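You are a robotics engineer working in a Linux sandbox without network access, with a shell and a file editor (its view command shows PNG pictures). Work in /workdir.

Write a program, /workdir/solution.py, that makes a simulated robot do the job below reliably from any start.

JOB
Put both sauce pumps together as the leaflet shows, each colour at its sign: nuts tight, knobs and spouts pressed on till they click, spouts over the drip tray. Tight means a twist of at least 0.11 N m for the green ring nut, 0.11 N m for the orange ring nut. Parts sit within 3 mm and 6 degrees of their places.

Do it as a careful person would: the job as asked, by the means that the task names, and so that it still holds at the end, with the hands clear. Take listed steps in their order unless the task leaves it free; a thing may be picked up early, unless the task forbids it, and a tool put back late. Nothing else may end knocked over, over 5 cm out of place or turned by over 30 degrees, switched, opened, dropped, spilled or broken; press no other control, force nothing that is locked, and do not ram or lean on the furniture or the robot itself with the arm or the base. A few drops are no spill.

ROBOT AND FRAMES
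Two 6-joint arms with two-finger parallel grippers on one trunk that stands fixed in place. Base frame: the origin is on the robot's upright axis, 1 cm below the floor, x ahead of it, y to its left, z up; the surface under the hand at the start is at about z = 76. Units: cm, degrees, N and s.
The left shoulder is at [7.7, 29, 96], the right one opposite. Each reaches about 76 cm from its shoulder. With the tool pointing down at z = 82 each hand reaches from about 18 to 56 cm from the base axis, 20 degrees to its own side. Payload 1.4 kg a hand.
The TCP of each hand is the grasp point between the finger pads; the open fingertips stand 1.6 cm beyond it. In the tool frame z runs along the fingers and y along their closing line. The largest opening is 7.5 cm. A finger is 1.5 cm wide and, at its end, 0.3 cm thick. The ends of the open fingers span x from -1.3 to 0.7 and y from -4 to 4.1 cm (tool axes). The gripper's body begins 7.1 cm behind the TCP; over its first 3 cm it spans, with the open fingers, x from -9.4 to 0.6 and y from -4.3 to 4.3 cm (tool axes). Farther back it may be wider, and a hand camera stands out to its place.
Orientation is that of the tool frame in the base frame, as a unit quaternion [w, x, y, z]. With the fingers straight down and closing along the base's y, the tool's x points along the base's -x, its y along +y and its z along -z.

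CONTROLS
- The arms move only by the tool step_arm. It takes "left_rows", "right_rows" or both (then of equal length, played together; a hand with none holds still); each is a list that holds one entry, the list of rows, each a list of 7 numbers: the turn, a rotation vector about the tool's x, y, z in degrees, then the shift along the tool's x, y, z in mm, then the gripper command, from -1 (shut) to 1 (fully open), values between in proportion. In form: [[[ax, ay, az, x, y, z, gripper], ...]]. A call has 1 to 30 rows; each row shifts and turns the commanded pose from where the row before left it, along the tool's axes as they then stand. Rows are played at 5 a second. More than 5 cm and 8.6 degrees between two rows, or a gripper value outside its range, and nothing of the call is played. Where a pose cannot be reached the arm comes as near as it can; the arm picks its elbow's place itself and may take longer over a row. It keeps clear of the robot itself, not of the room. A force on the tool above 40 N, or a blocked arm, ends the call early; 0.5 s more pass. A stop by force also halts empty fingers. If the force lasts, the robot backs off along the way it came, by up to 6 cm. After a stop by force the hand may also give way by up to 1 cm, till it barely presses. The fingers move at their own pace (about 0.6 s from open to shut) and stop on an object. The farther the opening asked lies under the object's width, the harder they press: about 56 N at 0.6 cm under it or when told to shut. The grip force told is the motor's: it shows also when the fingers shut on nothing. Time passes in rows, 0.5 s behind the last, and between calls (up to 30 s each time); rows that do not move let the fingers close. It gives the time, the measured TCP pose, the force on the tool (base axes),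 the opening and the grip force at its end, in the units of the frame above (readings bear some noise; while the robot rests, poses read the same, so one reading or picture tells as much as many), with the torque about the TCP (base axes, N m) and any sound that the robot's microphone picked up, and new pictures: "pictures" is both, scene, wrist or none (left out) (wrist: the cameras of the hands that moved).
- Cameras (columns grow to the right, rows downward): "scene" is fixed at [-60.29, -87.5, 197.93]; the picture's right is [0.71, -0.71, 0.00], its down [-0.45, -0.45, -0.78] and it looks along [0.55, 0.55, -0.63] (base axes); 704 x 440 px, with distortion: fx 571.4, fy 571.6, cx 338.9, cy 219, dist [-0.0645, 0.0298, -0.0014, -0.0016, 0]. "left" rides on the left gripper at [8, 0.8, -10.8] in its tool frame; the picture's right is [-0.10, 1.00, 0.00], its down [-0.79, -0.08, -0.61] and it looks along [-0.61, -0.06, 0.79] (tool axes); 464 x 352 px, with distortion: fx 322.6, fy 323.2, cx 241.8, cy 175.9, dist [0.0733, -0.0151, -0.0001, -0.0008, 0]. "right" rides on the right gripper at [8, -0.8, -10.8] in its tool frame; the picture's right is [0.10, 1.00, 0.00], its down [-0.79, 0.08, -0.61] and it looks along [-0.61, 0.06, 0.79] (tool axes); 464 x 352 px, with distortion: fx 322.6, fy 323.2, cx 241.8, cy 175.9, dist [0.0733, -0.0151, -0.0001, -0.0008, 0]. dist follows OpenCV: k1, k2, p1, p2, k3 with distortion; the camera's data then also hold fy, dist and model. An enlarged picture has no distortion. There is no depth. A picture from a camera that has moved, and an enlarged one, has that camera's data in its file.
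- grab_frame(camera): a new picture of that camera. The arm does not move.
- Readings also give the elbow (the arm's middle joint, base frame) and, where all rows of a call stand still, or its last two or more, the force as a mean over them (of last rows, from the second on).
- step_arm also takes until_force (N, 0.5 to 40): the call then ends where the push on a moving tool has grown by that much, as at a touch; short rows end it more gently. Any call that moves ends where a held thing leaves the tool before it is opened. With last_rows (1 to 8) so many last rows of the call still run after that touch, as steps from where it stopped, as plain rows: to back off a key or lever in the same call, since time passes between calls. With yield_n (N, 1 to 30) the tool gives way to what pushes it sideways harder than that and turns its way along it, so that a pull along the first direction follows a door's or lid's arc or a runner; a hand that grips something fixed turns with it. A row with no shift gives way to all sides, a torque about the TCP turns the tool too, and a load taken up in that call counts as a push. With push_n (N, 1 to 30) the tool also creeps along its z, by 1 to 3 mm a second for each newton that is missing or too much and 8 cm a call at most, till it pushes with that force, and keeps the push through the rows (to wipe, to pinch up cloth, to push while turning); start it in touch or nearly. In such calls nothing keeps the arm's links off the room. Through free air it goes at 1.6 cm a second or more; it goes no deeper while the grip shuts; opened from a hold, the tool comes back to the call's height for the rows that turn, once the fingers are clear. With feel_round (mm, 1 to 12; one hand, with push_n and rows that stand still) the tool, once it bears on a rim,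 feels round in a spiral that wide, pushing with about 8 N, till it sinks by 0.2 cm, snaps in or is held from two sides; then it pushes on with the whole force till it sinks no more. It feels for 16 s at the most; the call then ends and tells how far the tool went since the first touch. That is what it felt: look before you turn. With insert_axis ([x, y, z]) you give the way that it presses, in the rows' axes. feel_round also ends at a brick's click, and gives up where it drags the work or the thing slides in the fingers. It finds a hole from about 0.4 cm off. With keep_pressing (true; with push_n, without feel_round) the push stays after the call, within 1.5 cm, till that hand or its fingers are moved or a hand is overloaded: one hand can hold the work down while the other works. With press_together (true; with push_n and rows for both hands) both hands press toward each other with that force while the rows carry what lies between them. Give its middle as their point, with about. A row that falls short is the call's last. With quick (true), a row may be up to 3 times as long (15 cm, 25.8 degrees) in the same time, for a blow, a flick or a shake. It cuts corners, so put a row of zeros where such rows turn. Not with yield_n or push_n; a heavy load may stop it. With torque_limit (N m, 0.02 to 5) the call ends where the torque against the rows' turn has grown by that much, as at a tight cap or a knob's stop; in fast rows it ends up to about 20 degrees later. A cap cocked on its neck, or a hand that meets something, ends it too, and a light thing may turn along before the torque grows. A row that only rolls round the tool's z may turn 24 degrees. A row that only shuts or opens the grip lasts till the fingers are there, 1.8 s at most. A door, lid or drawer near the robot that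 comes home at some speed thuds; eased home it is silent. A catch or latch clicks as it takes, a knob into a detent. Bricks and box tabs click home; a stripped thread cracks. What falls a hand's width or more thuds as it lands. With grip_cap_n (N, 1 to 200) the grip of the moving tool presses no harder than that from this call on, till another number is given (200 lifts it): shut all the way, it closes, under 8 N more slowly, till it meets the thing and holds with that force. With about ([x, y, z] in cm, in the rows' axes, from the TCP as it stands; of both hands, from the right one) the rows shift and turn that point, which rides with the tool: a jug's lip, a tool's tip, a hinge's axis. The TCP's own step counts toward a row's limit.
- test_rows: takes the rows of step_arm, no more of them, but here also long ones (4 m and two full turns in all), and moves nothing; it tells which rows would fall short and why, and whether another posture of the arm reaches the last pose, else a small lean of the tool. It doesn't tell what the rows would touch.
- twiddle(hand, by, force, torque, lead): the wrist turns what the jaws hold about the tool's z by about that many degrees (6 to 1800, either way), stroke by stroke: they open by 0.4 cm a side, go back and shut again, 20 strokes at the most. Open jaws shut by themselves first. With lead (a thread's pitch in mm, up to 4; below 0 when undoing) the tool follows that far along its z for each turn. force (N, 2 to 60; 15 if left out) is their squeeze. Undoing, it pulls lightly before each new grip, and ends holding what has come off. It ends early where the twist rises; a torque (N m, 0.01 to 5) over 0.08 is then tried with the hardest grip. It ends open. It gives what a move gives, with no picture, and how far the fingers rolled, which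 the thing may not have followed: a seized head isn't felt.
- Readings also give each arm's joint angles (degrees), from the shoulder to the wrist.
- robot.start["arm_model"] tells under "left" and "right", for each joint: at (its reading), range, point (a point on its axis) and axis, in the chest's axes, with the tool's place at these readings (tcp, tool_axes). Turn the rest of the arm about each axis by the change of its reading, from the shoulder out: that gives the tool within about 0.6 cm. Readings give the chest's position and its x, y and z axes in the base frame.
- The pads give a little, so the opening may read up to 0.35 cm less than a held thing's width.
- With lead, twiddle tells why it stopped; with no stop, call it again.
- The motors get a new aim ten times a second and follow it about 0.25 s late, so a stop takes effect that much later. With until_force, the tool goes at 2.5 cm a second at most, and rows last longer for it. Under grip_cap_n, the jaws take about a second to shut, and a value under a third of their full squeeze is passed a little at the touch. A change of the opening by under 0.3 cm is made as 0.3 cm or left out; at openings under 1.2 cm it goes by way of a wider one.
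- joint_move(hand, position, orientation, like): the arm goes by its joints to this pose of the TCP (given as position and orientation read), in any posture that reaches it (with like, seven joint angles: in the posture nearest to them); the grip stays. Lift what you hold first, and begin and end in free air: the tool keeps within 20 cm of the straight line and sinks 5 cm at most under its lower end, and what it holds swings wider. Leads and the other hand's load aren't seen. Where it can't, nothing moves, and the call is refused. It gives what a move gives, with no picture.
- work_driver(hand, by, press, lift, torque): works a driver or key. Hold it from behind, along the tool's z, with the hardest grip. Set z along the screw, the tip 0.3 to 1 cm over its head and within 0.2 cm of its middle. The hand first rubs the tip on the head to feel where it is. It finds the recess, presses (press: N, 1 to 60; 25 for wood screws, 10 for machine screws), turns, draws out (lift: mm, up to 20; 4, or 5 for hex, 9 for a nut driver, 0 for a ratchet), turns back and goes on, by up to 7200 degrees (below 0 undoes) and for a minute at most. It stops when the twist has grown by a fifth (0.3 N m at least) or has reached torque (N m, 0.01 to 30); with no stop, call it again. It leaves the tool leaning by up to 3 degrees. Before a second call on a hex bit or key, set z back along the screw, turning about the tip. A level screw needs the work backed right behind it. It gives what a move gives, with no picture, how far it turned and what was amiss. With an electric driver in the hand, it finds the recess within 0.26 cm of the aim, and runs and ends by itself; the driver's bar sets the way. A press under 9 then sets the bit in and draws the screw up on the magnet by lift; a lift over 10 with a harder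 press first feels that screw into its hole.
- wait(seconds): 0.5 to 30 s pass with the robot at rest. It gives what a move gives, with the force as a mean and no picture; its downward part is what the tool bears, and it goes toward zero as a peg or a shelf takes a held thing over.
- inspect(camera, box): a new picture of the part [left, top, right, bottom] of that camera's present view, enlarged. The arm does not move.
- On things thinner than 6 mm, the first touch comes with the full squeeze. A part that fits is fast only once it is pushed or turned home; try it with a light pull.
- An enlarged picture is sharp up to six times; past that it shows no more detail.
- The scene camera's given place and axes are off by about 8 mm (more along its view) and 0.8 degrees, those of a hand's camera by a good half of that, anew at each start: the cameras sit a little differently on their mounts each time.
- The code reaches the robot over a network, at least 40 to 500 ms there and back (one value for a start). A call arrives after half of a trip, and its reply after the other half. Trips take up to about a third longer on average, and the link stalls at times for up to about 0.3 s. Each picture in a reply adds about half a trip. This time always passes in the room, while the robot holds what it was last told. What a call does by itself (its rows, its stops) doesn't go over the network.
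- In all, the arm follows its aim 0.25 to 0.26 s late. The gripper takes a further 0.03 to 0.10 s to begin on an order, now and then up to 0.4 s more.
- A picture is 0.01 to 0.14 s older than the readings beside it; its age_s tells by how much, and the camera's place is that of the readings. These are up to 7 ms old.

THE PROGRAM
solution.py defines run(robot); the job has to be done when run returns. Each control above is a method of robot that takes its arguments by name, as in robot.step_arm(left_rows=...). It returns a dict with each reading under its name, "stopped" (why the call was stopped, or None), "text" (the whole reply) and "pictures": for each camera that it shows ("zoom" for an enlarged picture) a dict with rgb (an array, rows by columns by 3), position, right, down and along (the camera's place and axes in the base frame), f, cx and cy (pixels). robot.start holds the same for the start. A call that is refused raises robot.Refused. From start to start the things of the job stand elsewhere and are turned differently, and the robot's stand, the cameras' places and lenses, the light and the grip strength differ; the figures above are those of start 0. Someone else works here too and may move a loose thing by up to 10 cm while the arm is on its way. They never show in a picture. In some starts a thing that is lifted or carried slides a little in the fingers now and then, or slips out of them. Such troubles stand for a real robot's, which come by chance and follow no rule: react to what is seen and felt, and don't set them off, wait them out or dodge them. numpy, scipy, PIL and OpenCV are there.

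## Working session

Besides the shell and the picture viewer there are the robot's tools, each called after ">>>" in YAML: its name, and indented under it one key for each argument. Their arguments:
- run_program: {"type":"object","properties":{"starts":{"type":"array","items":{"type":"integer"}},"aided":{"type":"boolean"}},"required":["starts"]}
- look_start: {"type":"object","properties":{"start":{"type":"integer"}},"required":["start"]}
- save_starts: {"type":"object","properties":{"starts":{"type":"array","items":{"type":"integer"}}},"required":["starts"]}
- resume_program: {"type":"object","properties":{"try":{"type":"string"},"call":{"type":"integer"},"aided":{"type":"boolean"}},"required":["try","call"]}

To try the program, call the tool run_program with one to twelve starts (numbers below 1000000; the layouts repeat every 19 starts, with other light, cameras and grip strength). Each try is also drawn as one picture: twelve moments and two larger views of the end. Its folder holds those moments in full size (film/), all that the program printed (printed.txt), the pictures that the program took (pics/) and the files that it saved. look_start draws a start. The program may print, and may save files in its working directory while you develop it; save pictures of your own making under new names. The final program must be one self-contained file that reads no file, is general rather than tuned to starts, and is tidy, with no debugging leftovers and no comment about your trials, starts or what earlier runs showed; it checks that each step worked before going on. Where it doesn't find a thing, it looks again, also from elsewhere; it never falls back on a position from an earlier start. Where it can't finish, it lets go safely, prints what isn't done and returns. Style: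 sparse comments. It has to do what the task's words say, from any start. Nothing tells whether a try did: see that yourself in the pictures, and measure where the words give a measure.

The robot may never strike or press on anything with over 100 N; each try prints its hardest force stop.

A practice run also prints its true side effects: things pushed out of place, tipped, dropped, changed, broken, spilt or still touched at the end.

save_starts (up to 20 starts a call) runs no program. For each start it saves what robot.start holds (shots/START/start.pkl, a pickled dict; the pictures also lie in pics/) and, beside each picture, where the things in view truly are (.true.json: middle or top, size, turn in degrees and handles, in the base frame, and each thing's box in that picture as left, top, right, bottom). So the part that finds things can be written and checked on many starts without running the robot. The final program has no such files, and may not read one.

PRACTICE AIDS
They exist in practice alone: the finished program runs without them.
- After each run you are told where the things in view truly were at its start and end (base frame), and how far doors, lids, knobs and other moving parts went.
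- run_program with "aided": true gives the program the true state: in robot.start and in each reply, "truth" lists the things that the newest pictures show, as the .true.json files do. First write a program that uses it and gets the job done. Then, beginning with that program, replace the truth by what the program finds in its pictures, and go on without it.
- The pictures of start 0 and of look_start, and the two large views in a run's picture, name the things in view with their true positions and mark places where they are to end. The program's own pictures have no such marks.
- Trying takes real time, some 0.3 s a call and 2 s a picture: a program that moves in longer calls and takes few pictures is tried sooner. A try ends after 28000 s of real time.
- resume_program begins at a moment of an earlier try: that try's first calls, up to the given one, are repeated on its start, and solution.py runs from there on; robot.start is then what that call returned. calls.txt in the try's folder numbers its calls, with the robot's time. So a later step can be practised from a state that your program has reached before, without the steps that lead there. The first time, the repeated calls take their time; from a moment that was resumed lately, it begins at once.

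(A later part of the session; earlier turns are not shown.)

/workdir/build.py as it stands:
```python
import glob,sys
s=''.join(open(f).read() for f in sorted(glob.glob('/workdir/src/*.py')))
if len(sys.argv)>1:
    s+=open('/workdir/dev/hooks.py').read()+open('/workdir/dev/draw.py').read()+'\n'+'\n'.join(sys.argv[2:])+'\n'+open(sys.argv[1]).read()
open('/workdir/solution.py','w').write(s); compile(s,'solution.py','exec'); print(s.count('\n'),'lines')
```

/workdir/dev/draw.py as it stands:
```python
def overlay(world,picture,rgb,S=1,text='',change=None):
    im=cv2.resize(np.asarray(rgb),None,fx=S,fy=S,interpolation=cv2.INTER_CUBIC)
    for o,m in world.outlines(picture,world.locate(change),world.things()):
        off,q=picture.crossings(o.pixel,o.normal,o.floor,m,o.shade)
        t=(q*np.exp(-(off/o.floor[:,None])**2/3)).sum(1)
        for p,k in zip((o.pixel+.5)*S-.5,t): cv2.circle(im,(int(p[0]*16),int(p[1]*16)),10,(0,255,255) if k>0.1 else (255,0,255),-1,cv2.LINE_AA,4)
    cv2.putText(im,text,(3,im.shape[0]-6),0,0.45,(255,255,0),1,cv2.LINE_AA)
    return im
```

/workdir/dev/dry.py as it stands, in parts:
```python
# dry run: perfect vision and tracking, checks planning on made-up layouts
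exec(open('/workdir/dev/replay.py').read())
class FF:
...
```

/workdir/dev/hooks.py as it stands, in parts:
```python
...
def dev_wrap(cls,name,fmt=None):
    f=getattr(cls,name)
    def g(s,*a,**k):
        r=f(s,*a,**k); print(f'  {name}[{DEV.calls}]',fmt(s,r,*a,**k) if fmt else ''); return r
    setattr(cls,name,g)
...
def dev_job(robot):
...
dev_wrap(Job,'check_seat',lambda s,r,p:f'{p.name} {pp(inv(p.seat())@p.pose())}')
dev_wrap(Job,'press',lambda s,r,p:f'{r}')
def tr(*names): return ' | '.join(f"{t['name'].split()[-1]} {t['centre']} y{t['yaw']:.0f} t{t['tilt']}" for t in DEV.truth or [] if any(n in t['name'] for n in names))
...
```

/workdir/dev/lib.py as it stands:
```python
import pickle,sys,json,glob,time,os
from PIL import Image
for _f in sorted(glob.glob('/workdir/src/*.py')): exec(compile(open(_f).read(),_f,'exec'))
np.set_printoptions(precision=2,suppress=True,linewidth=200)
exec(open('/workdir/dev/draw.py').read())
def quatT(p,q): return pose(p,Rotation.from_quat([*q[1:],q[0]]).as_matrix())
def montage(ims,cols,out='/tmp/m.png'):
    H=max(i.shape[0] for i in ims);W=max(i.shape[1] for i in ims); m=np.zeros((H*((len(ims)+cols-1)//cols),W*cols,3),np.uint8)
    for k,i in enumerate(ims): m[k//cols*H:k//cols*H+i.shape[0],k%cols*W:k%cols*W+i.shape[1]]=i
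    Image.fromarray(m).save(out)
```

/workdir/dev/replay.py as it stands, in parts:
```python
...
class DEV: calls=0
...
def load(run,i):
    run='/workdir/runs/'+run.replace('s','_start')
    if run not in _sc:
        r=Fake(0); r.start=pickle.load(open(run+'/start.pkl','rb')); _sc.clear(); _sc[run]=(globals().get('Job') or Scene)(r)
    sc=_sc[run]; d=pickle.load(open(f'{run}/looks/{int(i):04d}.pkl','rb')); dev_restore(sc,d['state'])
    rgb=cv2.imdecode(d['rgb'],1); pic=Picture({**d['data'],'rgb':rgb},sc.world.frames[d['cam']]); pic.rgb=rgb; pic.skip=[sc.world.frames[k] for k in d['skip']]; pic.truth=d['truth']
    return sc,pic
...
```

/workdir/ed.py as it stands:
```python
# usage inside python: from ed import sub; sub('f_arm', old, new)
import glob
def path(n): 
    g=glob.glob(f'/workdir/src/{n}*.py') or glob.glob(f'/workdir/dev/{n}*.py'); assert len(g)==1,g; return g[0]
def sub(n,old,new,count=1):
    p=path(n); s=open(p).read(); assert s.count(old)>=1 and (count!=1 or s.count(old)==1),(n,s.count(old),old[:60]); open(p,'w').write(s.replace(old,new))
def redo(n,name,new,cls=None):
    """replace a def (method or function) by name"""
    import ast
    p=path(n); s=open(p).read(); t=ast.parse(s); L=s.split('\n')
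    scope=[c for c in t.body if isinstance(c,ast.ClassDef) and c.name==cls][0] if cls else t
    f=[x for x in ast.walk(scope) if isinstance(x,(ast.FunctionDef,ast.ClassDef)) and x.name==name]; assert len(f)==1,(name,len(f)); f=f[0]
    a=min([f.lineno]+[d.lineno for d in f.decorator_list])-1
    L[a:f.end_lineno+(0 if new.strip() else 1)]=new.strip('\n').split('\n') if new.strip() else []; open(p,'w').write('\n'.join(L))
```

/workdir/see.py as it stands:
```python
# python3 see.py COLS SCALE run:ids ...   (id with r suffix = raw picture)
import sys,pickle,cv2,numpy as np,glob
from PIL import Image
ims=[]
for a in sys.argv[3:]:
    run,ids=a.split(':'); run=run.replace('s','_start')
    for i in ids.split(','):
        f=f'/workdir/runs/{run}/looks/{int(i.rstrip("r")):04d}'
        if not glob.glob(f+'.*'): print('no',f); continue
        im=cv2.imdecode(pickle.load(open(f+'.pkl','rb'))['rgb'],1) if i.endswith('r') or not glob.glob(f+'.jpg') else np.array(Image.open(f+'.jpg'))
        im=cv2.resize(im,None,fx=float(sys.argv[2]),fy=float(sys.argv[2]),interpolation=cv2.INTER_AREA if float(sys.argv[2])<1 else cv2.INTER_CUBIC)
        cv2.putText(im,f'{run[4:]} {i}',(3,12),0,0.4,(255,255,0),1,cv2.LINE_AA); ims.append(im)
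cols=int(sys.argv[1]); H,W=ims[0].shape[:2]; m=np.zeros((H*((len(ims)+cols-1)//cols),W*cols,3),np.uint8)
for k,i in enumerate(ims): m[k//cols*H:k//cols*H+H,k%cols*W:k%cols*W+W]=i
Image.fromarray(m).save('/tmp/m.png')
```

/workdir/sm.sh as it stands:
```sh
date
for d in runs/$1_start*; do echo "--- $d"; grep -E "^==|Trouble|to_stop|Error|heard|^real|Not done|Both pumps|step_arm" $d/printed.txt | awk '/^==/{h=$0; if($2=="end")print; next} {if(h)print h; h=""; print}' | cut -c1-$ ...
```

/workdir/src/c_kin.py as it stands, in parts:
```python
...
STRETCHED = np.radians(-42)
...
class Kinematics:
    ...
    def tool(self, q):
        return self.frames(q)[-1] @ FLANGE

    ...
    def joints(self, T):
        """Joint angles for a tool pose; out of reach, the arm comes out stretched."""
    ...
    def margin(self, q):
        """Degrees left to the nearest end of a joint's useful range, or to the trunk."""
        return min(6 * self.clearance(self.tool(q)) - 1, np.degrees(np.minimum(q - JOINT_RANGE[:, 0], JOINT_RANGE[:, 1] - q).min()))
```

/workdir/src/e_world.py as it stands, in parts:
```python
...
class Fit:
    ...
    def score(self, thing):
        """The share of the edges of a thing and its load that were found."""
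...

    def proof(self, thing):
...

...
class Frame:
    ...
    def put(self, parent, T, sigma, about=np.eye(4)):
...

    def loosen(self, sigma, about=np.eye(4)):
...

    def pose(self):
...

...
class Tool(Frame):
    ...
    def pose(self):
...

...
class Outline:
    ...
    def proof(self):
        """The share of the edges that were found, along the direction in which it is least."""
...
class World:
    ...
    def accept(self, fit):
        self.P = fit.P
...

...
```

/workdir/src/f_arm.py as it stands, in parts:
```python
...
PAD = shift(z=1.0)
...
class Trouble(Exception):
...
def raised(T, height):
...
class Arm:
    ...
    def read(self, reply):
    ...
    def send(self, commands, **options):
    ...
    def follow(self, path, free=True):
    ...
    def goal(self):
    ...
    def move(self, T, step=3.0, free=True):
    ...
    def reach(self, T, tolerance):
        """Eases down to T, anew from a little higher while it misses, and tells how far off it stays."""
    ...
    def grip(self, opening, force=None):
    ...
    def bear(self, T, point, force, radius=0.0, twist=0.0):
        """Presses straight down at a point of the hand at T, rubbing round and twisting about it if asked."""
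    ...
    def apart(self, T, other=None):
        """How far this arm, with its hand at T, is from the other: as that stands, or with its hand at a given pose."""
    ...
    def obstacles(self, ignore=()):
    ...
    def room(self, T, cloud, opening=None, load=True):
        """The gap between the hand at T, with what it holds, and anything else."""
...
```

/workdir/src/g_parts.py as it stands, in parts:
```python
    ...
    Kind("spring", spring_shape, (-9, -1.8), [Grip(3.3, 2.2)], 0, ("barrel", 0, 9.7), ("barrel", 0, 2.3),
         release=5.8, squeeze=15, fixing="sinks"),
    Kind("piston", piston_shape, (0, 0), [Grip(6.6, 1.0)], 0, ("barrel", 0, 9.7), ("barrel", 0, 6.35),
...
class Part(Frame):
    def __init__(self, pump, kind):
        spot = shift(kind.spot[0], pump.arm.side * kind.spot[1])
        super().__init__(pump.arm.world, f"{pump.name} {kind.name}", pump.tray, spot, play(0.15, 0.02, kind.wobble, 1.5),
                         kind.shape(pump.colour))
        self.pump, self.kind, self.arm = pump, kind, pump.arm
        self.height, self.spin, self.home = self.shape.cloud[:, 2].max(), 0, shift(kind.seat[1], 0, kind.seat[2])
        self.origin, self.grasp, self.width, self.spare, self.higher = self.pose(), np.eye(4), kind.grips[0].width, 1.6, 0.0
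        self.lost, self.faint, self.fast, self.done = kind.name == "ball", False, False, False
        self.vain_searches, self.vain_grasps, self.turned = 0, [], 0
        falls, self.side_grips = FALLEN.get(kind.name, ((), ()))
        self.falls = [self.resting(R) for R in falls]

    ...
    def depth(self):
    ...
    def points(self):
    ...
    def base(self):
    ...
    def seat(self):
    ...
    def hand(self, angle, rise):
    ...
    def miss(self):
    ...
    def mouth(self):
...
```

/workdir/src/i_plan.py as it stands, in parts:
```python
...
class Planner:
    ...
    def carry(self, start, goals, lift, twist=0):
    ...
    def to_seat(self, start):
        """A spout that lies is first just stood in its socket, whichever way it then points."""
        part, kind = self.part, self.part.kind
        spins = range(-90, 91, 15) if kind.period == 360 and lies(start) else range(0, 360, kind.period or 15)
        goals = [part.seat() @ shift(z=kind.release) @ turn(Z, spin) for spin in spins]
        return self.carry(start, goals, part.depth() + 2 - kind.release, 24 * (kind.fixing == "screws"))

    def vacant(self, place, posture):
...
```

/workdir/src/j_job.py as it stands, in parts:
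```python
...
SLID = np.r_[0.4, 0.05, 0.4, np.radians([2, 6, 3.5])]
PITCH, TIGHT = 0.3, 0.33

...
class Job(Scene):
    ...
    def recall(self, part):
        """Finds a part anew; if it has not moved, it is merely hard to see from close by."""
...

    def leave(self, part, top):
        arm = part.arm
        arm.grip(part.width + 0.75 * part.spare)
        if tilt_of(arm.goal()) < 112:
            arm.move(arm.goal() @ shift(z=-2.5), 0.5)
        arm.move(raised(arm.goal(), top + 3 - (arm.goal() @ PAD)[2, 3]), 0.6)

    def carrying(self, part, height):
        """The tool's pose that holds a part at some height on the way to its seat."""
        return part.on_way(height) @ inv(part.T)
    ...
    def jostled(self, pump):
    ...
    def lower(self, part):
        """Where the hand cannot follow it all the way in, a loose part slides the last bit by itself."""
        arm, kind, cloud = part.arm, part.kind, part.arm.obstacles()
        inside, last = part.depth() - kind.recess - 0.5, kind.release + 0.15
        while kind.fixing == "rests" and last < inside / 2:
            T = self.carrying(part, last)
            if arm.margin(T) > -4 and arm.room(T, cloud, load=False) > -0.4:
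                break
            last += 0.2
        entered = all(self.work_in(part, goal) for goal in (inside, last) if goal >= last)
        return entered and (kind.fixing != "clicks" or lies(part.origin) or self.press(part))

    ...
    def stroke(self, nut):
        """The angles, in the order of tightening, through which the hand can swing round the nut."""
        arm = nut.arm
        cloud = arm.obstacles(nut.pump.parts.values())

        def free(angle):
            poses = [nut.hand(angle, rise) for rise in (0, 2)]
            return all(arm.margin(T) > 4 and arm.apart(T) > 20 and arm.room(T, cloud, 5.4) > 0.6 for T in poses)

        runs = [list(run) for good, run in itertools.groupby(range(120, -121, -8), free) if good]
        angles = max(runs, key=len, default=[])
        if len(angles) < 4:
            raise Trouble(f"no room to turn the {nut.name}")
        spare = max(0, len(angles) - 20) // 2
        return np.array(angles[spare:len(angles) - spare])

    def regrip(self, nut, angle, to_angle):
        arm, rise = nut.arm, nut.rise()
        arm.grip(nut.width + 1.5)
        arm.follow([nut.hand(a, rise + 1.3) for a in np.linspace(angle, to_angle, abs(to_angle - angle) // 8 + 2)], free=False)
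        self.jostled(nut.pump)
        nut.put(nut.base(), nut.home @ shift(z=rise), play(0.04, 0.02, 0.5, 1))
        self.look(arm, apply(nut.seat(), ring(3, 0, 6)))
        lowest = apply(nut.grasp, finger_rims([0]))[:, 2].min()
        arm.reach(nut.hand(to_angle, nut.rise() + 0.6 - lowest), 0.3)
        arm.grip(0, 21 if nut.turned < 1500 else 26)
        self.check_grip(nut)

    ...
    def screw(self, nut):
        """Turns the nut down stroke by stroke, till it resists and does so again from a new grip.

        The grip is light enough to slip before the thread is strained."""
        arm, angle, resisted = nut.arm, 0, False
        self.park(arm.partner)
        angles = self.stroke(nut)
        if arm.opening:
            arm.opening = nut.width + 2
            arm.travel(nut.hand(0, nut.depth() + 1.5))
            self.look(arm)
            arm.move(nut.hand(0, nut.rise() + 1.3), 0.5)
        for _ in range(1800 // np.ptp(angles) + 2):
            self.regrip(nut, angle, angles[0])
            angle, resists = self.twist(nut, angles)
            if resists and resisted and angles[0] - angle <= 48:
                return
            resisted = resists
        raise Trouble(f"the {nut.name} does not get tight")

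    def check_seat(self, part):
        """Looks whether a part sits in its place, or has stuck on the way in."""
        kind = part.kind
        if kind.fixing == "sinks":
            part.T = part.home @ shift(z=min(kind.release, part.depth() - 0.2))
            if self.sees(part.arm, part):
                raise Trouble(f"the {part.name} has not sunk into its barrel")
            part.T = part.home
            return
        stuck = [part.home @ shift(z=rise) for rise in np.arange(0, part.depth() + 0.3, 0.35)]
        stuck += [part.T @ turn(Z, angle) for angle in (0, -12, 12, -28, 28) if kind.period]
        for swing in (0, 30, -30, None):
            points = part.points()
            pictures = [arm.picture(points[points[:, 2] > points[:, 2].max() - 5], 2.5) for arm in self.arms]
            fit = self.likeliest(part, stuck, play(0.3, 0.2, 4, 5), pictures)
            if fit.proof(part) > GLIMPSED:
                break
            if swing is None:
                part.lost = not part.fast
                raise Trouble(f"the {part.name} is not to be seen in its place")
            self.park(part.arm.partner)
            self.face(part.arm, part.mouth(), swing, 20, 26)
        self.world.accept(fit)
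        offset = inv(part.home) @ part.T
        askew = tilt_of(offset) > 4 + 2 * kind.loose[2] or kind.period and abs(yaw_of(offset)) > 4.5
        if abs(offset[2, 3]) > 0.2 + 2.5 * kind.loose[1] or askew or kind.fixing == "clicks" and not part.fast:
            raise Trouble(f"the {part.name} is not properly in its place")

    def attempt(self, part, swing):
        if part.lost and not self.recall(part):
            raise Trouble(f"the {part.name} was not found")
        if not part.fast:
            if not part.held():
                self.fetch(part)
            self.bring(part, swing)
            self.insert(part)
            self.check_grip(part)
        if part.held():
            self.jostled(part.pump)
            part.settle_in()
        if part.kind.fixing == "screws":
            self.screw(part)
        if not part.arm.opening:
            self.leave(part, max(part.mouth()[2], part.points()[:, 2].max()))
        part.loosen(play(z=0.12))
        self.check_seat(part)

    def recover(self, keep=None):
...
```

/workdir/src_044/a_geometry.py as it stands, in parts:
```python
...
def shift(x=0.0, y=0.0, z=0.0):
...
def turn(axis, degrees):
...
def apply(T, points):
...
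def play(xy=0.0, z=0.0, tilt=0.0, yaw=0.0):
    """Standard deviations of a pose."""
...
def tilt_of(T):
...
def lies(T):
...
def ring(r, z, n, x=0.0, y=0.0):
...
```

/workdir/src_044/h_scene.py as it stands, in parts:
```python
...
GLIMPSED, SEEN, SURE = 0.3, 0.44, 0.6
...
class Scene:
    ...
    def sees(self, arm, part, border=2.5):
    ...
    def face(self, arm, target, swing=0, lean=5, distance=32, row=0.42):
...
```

```bash
cd /workdir && cat > e.py <<'E'
from ed import *
sub('j_','PITCH, TIGHT = 0.3, 0.33','PITCH, TIGHT = 0.3, 0.295')
sub('g_','self.vain_searches, self.vain_grasps, self.turned = 0, [], 0','self.vain_searches, self.vain_grasps, self.turned, self.resisted = 0, [], 0, False')
sub('g_','release=5.8,','release=5.5,')
sub('i_','''        goals = [part.seat() @ shift(z=kind.release) @ turn(Z, spin) for spin in spins]
        return self.carry(start, goals, part.depth() + 2 - kind.release, 24 * (kind.fixing == "screws"))
''','''        height = kind.release + 0.3 * (kind.fixing == "sinks" and lies(start))
        goals = [part.seat() @ shift(z=height) @ turn(Z, spin) for spin in spins]
        return self.carry(start, goals, part.depth() + 2 - height, 24 * (kind.fixing == "screws"))
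''')
sub('j_','''        while kind.fixing == "rests" and last < inside / 2:
            T = self.carrying(part, last)
            if arm.margin(T) > -4 and arm.room(T, cloud, load=False) > -0.4:
''','''        while kind.fixing in ("rests", "sinks") and last < (inside + kind.release) / 2:
            T = self.carrying(part, last)
            if arm.margin(T) > -4 and arm.room(T, cloud, load=False) > 0:
''')
redo('j_','leave','''
    def leave(self, part, top):
        arm = part.arm
        arm.grip(max(part.width + 0.75 * part.spare, arm.opening))
        if tilt_of(arm.goal()) < 112:
            arm.move(arm.goal() @ shift(z=-2.5), 0.5)
        poses = [raised(arm.goal(), height) for height in np.linspace(top + 3 - (arm.goal() @ PAD)[2, 3], 0, 12)]
        arm.move(max(poses, key=lambda T: min(arm.margin(T), -2)), 0.6)
''')
sub('j_','''        cloud = arm.obstacles(nut.pump.parts.values())

        def free(angle):
            poses = [nut.hand(angle, rise) for rise in (0, 2)]
            return all(arm.margin(T) > 4 and arm.apart(T) > 20 and arm.room(T, cloud, 5.4) > 0.6 for T in poses)
''','''        cloud = arm.obstacles(nut.pump.parts.values())
        elbow = min(arm.tool.joints(nut.hand(0, 2))[2], STRETCHED) - np.radians(13)

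        def free(angle):
            poses = [nut.hand(angle, rise) for rise in (0, 2)]
            reachable = all(arm.margin(T) > 4 and arm.tool.joints(T)[2] > elbow for T in poses)
            return reachable and all(arm.apart(T) > 20 and arm.room(T, cloud, 5.4) > 0.6 for T in poses)
''')
sub('j_','''    def regrip(self, nut, angle, to_angle):
        arm, rise = nut.arm, nut.rise()
        arm.grip(nut.width + 1.5)
        arm.follow([nut.hand(a, rise + 1.3) for a in np.linspace(angle, to_angle, abs(to_angle - angle) // 8 + 2)], free=False)
''','''    def swing(self, nut, angle, to_angle):
        nut.arm.grip(nut.width + 1.5)
        angles = np.linspace(angle, to_angle, abs(to_angle - angle) // 8 + 2)
        nut.arm.follow([nut.hand(a, nut.rise() + 1.3) for a in [*angles, to_angle, to_angle]], free=False)

    def regrip(self, nut, angle, to_angle):
        arm, rise = nut.arm, nut.rise()
        self.swing(nut, angle, to_angle)
''')
sub('j_','arm, angle, resisted = nut.arm, 0, False','arm, angle = nut.arm, 0')
sub('j_','''            if resists and resisted and angles[0] - angle <= 48:
                return
            resisted = resists
''','''            if resists and nut.resisted and angles[0] - angle <= 48:
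                self.swing(nut, angle, 0)
                self.leave(nut, nut.mouth()[2])
                return
            nut.resisted = resists
''')
sub('j_','''    def check_seat(self, part):
        """Looks whether a part sits in its place, or has stuck on the way in."""
        kind = part.kind
        if kind.fixing == "sinks":
            part.T = part.home @ shift(z=min(kind.release, part.depth() - 0.2))
            if self.sees(part.arm, part):
                raise Trouble(f"the {part.name} has not sunk into its barrel")
            part.T = part.home
            return
''','''    def sticks_out(self, part):
        picture = part.arm.picture(part.mouth() + ring(2, 1, 6), 2.5)
        for inside in (0.2, 1.4):
            part.put(part.base(), part.home @ shift(z=part.depth() - inside), play(0.1, 0.25, 3, 1))
            fit = self.fit(picture)
            if fit.proof(part) > 0.9 * SEEN:
                self.world.accept(fit)
                return True
        part.put(part.base(), part.home, play(*part.kind.loose))
        return False

    def check_sunk(self, part):
        """What has caught in the barrel's neck is rubbed free with the fingertips."""
        arm = part.arm
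        for radius in (0.3, 0.45, 0.6, None):
            if not self.sticks_out(part):
                return
            if radius is None:
                raise Trouble(f"the {part.name} has not sunk into its barrel")
            above, top = arm.goal(), apply(part.pose(), part.height * Z)
            T = pose(top - apply(above, 1.6 * Z)) @ above
            arm.grip(1.5)
            arm.reach(raised(T, 0.3), 0.2)
            arm.bear(raised(T, -0.3), top, 1.8, radius)
            arm.move(above, 0.6, free=False)
            arm.grip(part.width + part.spare)
            self.jostled(part.pump)

    def check_seat(self, part):
        """Looks whether a part sits in its place, or has stuck on the way in."""
        kind = part.kind
''')
sub('j_','''        if part.lost and not self.recall(part):
            raise Trouble(f"the {part.name} was not found")
''','''        sinks = part.kind.fixing == "sinks"
        if part.lost and not self.recall(part):
            if not (sinks and part.miss() < 0.8):
                raise Trouble(f"the {part.name} was not found")
            # it was lost right at the barrel's mouth and is nowhere outside
            self.face(part.arm, part.mouth(), 0, 15, 20, 1)
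            return self.check_sunk(part)
''')
sub('j_','''        part.loosen(play(z=0.12))
        self.check_seat(part)
''','''        part.loosen(play(z=0.12))
        return self.check_sunk(part) if sinks else self.check_seat(part)
''')
sub('hooks',"dev_wrap(Job,'press'","dev_wrap(Job,'sticks_out',lambda s,r,p:f'{r} {DEV.fit.proof(p):.2f} rise {p.rise():.2f}')\ndev_wrap(Tool,'take_bearings',lambda s,r,p:f'{DEV.fit.score(s.world.table):.2f} {np.degrees(s.drift)}')\ndev_wrap(Job,'press'")
E
python3 e.py; cat > /tmp/t.py <<'E'
exec(open('/workdir/dev/replay.py').read())
import re
for run in ('044s41','044s40','045s8','045s9','045s10','045s11'):
    txt=open('/workdir/runs/'+run.replace('s','_start')+'/printed.txt').read()
    for c,name,ok,pr in re.findall(r'sees\[(\d+)\] (\w+ (?:ball|spring)) (\w+) ([\d.]+).*\n(?:  check_seat|Trouble: .* sunk)',txt):
        sc,pic=load(run,c); p=[p for p in sc.parts if p.name==name][0]; out=[]
        for inside in (0.2,1.4):
            p.put(p.base(), p.home @ shift(z=p.depth() - inside), play(0.1, 0.25, 3, 1)); f=sc.fit(pic); out.append(f'{f.proof(p):.2f} {p.rise()+f.change[p.at][2]:.2f}')
        print(run,c,name,ok,pr,out)
E
python3 /tmp/t.py
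```

```text
044s41 390 green ball False 0.25 ['0.24 8.78', '0.00 7.70']
044s41 457 orange ball False 0.00 ['0.00 8.38', '0.00 8.07']
044s41 484 green spring False 0.05 ['0.08 7.20', '0.06 6.00']
044s41 523 orange spring False 0.09 ['0.10 7.20', '0.12 6.00']
044s40 269 green ball False 0.00 ['0.00 8.39', '0.00 8.00']
044s40 293 orange ball False 0.00 ['0.00 8.29', '0.00 7.89']
044s40 348 green spring False 0.04 ['0.00 7.20', '0.04 6.00']
044s40 383 orange spring False 0.03 ['0.01 7.20', '0.01 6.00']
045s8 223 green ball False 0.00 ['0.00 8.47', '0.00 8.19']
045s8 247 orange ball False 0.00 ['0.00 8.45', '0.00 7.88']
045s8 275 green spring False 0.05 ['0.03 7.20', '0.05 6.00']
045s8 303 orange spring False 0.32 ['0.01 7.20', '0.16 6.00']
045s9 303 green ball False 0.00 ['0.00 8.42', '0.00 7.70']
045s9 325 orange ball False 0.00 ['0.00 8.18', '0.00 7.93']
045s9 357 green spring False 0.00 ['0.00 7.20', '0.00 6.00']
045s9 384 orange spring False 0.01 ['0.02 7.20', '0.01 6.00']
045s10 240 green ball False 0.00 ['0.00 8.49', '0.00 7.70']
045s10 263 orange ball False 0.00 ['0.00 8.45', '0.00 7.70']
045s10 295 green spring True 0.46 ['0.41 7.00', '0.56 5.74']
045s10 336 green spring True 0.56 ['0.37 6.90', '0.62 5.97']
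045s11 238 green ball False 0.00 ['0.00 8.49', '0.00 8.21']
045s11 263 orange ball False 0.00 ['0.00 8.29', '0.00 8.02']
045s11 308 green spring False 0.04 ['0.03 7.20', '0.04 6.00']
045s11 338 orange spring False 0.26 ['0.37 7.67', '0.63 6.40']
```

```bash
cd /workdir && python3 see.py 3 0.8 045s11:338r,308r 045s8:303r; awk '/^== orange spring/,/^== green nut/' runs/045_start11/printed.txt | grep -E "work_in|bear|check_seat|==" | cut -c1-150
```

```text
== orange spring @call 308 t=730 real=878
  work_in[332] True rise 6.75 goal 6.90 miss 0.49
  bear[334] (1.8, 0, 0) d [0.27 0.3  0.62] F [-0.6 -0.5  0. ] M [ 0.02 -0.05 -0.01]
  bear[335] (1.8, 0.2, 0.0) d [ 0.05 -0.04 -0.47] F [-2.2 -2.1  0.5] M [-0.02 -0.01  0.03]
  work_in[335] True rise 5.67 goal 5.95 miss 0.06
  check_seat[338] orange spring [0. 0. 0.] yaw -0.0 tilt 0.0
== green piston @call 338 t=811 real=993
  work_in[359] True rise 2.53 goal 2.85 miss 0.21
  work_in[360] True rise 0.08 goal 0.35 miss 0.21
  check_seat[364] green piston [0.08 0.06 0.02] yaw 0.0 tilt 0.3
== orange piston @call 364 t=868 real=1057
  bear[396] (1.8, 0, 0) d [-0.09  0.18  0.58] F [0.5 0.7 0.6] M [-0.04 -0.03  0.01]
  bear[397] (1.8, 0.2, 0.0) d [-0.25 -0.42 -0.83] F [-1.2 -0.6 -1.2] M [ 0.04 -0.03 -0.01]
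  work_in[397] True rise 1.98 goal 2.85 miss 0.48
  work_in[398] True rise 0.03 goal 0.35 miss 0.25
  check_seat[402] orange piston [0.04 0.04 0.03] yaw 0.0 tilt 0.2
== green nut @call 402 t=958 real=1247
```

View /tmp/m.png

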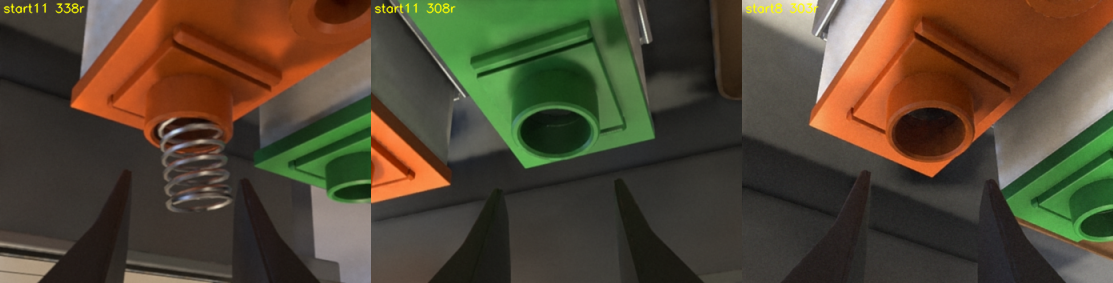

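```bash
cd /workdir && cat > dev/x_sunk.py <<'E'
def run(robot):
    try:
        sc=dev_job(robot); p=sc.parts[A]; p.arm.send([p.arm.command]); sc.check_sunk(p)
    except Exception: traceback.print_exc(file=sys.stdout)
E
python3 build.py dev/x_sunk.py 'FROM="045s10",295' A=8
```

```text
2281 lines
```

>>> resume_program:
  try: "045_start10"
  call: 295

```text
start 10: the program ran to its end; ended at 748 s after 15 calls; force stops 0; side effects: pumps spring tartare is still touched; picture: runs/047_start10/film.png
truly, at the start (base frame, cm): sauce station middle [41.8, 2.2, 77.9], turned -84.0 degrees; sauce jar middle [51.3, 21.1, 80.4], turned -83.0 degrees; green jar lid middle [50.0, 31.5, 77.5], turned -83.0 degrees; green pump barrel middle [39.7, 17.6, 81.0], turned -83.0 degrees; valve ball middle [33.3, 16.9, 76.9], turned 174.0 degrees; pump spring middle [30.1, 21.4, 78.1], turned -83.0 degrees; green piston middle [38.8, 24.3, 80.4], turned -83.0 degrees; portion collar middle [29.4, 26.9, 76.9], turned -83.0 degrees; sauce jar middle [52.1, -14.2, 80.4], turned -117.0 degrees; orange jar lid middle [54.3, -24.8, 77.5], turned -84.0 degrees; orange pump barrel middle [41.0, -13.7, 81.0], turned -84.0 degrees; valve ball middle [34.7, -11.3, 76.9], turned -9.0 degrees; pump spring middle [32.6, -19.6, 78.1], turned -84.0 degrees; orange piston middle [41.8, -20.4, 80.4], turned -84.0 degrees; portion collar middle [33.2, -25.1, 76.9], turned -84.0 degrees; green ring nut middle [28.7, 32.8, 77.0], turned -83.0 degrees
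truly, at the end (base frame, cm): sauce station middle [41.8, 2.2, 77.9], turned -84.0 degrees; sauce jar middle [44.7, 7.3, 80.8], turned -84.0 degrees; green jar lid middle [44.7, 7.0, 85.7], turned -84.0 degrees; green pump barrel middle [46.9, 7.4, 83.0], turned -82.0 degrees; valve ball middle [46.9, 7.6, 79.4], turned -178.0 degrees; pump spring middle [46.7, 6.9, 88.2], turned -83.0 degrees; green piston middle [38.8, 24.3, 80.4], turned -83.0 degrees; portion collar middle [29.4, 26.9, 76.9], turned -83.0 degrees; sauce jar middle [45.8, -2.1, 80.7], turned -84.0 degrees; orange jar lid middle [45.8, -2.0, 85.6], turned -84.0 degrees; orange pump barrel middle [48.0, -1.8, 82.8], turned -84.0 degrees; valve ball middle [48.0, -1.8, 79.2], turned -35.0 degrees; orange piston middle [41.8, -20.4, 80.4], turned -84.0 degrees; green ring nut middle [28.7, 32.8, 77.0], turned -83.0 degrees; green pump knob middle [34.7, 29.0, 77.3], turned -83.0 degrees; green spout middle [37.4, 34.6, 79.3], turned -83.0 degrees
   look 297 l x2.0 lfing:72 lfing:76 stat:66 gjar:60 glid:78 gbarr:74 gspri:56 ojar:53 olid:75 obarr:50
  sticks_out[297] True 0.65 rise 5.95
  grip[298] left (1.5,) width 1.55 F [ 0.2 -0.4 -0.2] grip 0.0
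  reach[300] left err [-0.13  0.03  0.12] F [ 2.1 -0.8  0.1]
  bear[301] (1.8, 0.3) d [-0.09 -0.02  0.32] F [ 1.7 -1.9  3.9] M [0.09 0.03 0.  ]
  move[302] left err [-0.37 -0.11  0.18] F [-3.9  2.3 -0.2] M [-0.03 -0.02  0.05]
  grip[303] left (3.8000000000000003,) width 3.75 F [-1.7  1.2  0.1] grip 0.1
   look 304 l x2.0 lfing:74 lfing:78 stat:65 gjar:64 glid:74 gbarr:73 gspri:52 ojar:37 olid:75 obarr:50
  sticks_out[304] True 0.60 rise 5.91
  grip[305] left (1.5,) width 1.4 F [-2.5  0.9  0.8] grip 0.1
  reach[306] left err [ 0.11  0.02 -0.15] F [1.7 0.  0. ]
  bear[307] (1.8, 0.45) d [0.07 0.04 0.21] F [ 2.1 -1.2  2.4] M [-0.02 -0.02 -0.04]
  move[308] left err [-0.2  -0.14  0.08] F [-3.5  2.2 -0.8] M [ 0.02 -0.05  0.03]
  grip[309] left (3.8000000000000003,) width 3.78 F [-0.9  1.4 -0.6] grip 0.1
  sticks_out[310] False 0.04 rise 0.00
```

```bash
cd /workdir && python3 see.py 3 0.8 047s10:297r,304r,310r; grep -h -A1 -E "to_seat.*spring" runs/045_start10/printed.txt | head -2; python3 - <<'E'
import json,glob
for f in glob.glob('/workdir/shots/0/pics/*.true.json'):
    for t in (lambda d: d if isinstance(d,list) else d.get('things',d))(json.load(open(f))):
        if isinstance(t,dict) and ('spring' in t['name'] or 'barrel' in t['name']): print(t)
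    break
E
```

```text
  to_seat[263] green spring left cost 2 lean 15 pad [0.  0.  3.3] goal [46.21  7.11 86.29] yaw 5.0 tilt 0.3
  travel[264] right to [ 28. -34. 102.] err [ 0.23  0.2  -0.12] q [ -8. -11.  15.  70.   2.  -8.]
{'name': 'green pump barrel', 'centre': [34.7, 18.3, 81.3], 'size': [4.0, 4.0, 9.7], 'yaw': -92.0, 'tilt': 0, 'foot_top_z': [76.5, 86.2], 'box': [299, 201, 317, 228]}
{'name': 'pump spring', 'centre': [25.9, 23.6, 78.5], 'size': [2.2, 2.2, 4.0], 'yaw': -92.0, 'tilt': 0, 'foot_top_z': [76.5, 80.5], 'box': [273, 221, 281, 234]}
{'name': 'orange pump barrel', 'centre': [33.6, -13.0, 81.3], 'size': [4.0, 4.0, 9.7], 'yaw': -92.0, 'tilt': 0, 'foot_top_z': [76.5, 86.2], 'box': [377, 251, 390, 279]}
```

View /tmp/m.png

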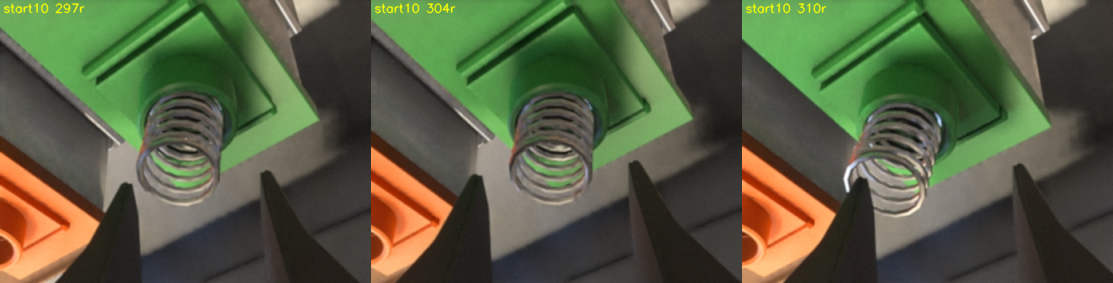

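```bash
cd /workdir && cat > dev/x_sunk.py <<'E'
def run(robot):
    try:
        sc=dev_job(robot); p=sc.parts[A]; arm=p.arm; arm.send([arm.command]); sc.sticks_out(p)
        def show(): arm.picture(p.points()); print('   T',tr('spring','green pump barrel')[:110])
        show()
        arm.reach(p.hand(0,p.rise()),0.2); arm.grip(0,15); show()
        T=arm.tool.pose(); foot=p.pose()[:3,3]
        for f,r,tw in ((0,0.001,20),(1.8,0.2,20),(1.8,0.35,20),(5,0.001,20),(12,0.001,20)):
            arm.bear(raised(T,-0.3),foot,f,r,tw); show()
            if arm.tool.pose()[2,3]<T[2,3]-0.45: break
        arm.move(raised(T,-0.5),free=False); arm.grip(3.4); show()
    except Exception: traceback.print_exc(file=sys.stdout)
E
python3 build.py dev/x_sunk.py 'FROM="045s10",295' A=8
```

```text
2289 lines
```

>>> resume_program:
  try: "045_start10"
  call: 295
  aided: true

```text
start 10: the program ran to its end; ended at 730 s after 8 calls; force stops 0; side effects: pumps spring tartare is still touched; picture: runs/048_start10/film.png
truly, at the start (base frame, cm): sauce station middle [41.8, 2.2, 77.9], turned -84.0 degrees; sauce jar middle [51.3, 21.1, 80.4], turned -83.0 degrees; green jar lid middle [50.0, 31.5, 77.5], turned -83.0 degrees; green pump barrel middle [39.7, 17.6, 81.0], turned -83.0 degrees; valve ball middle [33.3, 16.9, 76.9], turned 174.0 degrees; pump spring middle [30.1, 21.4, 78.1], turned -83.0 degrees; green piston middle [38.8, 24.3, 80.4], turned -83.0 degrees; portion collar middle [29.4, 26.9, 76.9], turned -83.0 degrees; sauce jar middle [52.1, -14.2, 80.4], turned -117.0 degrees; orange jar lid middle [54.3, -24.8, 77.5], turned -84.0 degrees; orange pump barrel middle [41.0, -13.7, 81.0], turned -84.0 degrees; valve ball middle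 [34.7, -11.3, 76.9], turned -9.0 degrees; pump spring middle [32.6, -19.6, 78.1], turned -84.0 degrees; orange piston middle [41.8, -20.4, 80.4], turned -84.0 degrees; portion collar middle [33.2, -25.1, 76.9], turned -84.0 degrees; green ring nut middle [28.7, 32.8, 77.0], turned -83.0 degrees
truly, at the end (base frame, cm): sauce station middle [41.8, 2.2, 77.9], turned -84.0 degrees; sauce jar middle [44.6, 7.4, 80.7], turned -84.0 degrees; green jar lid middle [44.5, 7.5, 85.6], turned -84.0 degrees; green pump barrel middle [47.0, 7.8, 83.0], turned -84.0 degrees; pump spring middle [46.2, 7.9, 88.2], turned -85.0 degrees; green piston middle [38.8, 24.3, 80.4], turned -83.0 degrees; portion collar middle [29.4, 26.9, 76.9], turned -83.0 degrees; sauce jar middle [45.8, -2.1, 80.7], turned -84.0 degrees; orange jar lid middle [45.8, -2.0, 85.6], turned -84.0 degrees; orange pump barrel middle [48.0, -1.8, 82.8], turned -84.0 degrees; orange piston middle [41.8, -20.4, 80.4], turned -84.0 degrees; green ring nut middle [28.7, 32.8, 77.0], turned -83.0 degrees; green pump knob middle [34.7, 29.0, 77.3], turned -83.0 degrees; green spout middle [37.4, 34.6, 79.3], turned -83.0 degrees; orange pump knob middle [38.9, -26.0, 77.3], turned -84.0 degrees; orange spout middle [42.8, -30.8, 79.3], turned -84.0 degrees
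   look 297 l x2.0 lfing:73 lfing:73 stat:66 gjar:61 glid:77 gbarr:73 gspri:37 ojar:51 olid:72 obarr:49
  sticks_out[297] True 0.43 rise 7.08
   T barrel [47.1, 7.8, 82.8] y-84 t0 | spring [46.9, 7.8, 88.0] y-84 t9
  reach[300] left err [-0.13 -0.11  0.15] F [ 2.8 -0.6  0. ]
  grip[301] left (0, 15) width 2.17 F [0.  0.7 0.8] grip 14.9
   T barrel [47.1, 7.8, 82.8] y-84 t0 | spring [46.9, 7.9, 88.0] y-84 t9
   [303] step_arm: stopped in row 14 (left hand): the held thing left the tool; the commanded pose is now the measured one ['stopped in row 14 (left hand): the held thing left the tool; the commanded pose is now the measured one']
Traceback (most recent call last):
  File "solution.py", line 2286, in run
    arm.bear(raised(T,-0.3),foot,f,r,tw); show()
    ~~~~~~~~^^^^^^^^^^^^^^^^^^^^^^^^^^^^
  File "solution.py", line 2224, in g
    r=f(s,*a,**k); print(f'  {name}[{DEV.calls}]',fmt(s,r,*a,**k) if fmt else ''); return r
  File "solution.py", line 1099, in bear
    self.run([self.tool.joints(P) for P in [T] * 2 + path + [T] * 2], False, self.strain(T, point, force))
    ~~~~~~~~^^^^^^^^^^^^^^^^^^^^^^^^^^^^^^^^^^^^^^^^^^^^^^^^^^^^^^^^^^^^^^^^^^^^^^^^^^^^^^^^^^^^^^^^^^^^^^
  File "solution.py", line 1044, in run
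    self.send(commands)
    ~~~~~~~~~^^^^^^^^^^
  File "solution.py", line 1035, in send
    raise Trouble(self.reply["stopped"] or f"the {self.hand} arm fell short")
<run_path>.Trouble: stopped in row 14 (left hand): the held thing left the tool; the commanded pose is now the measured one
```

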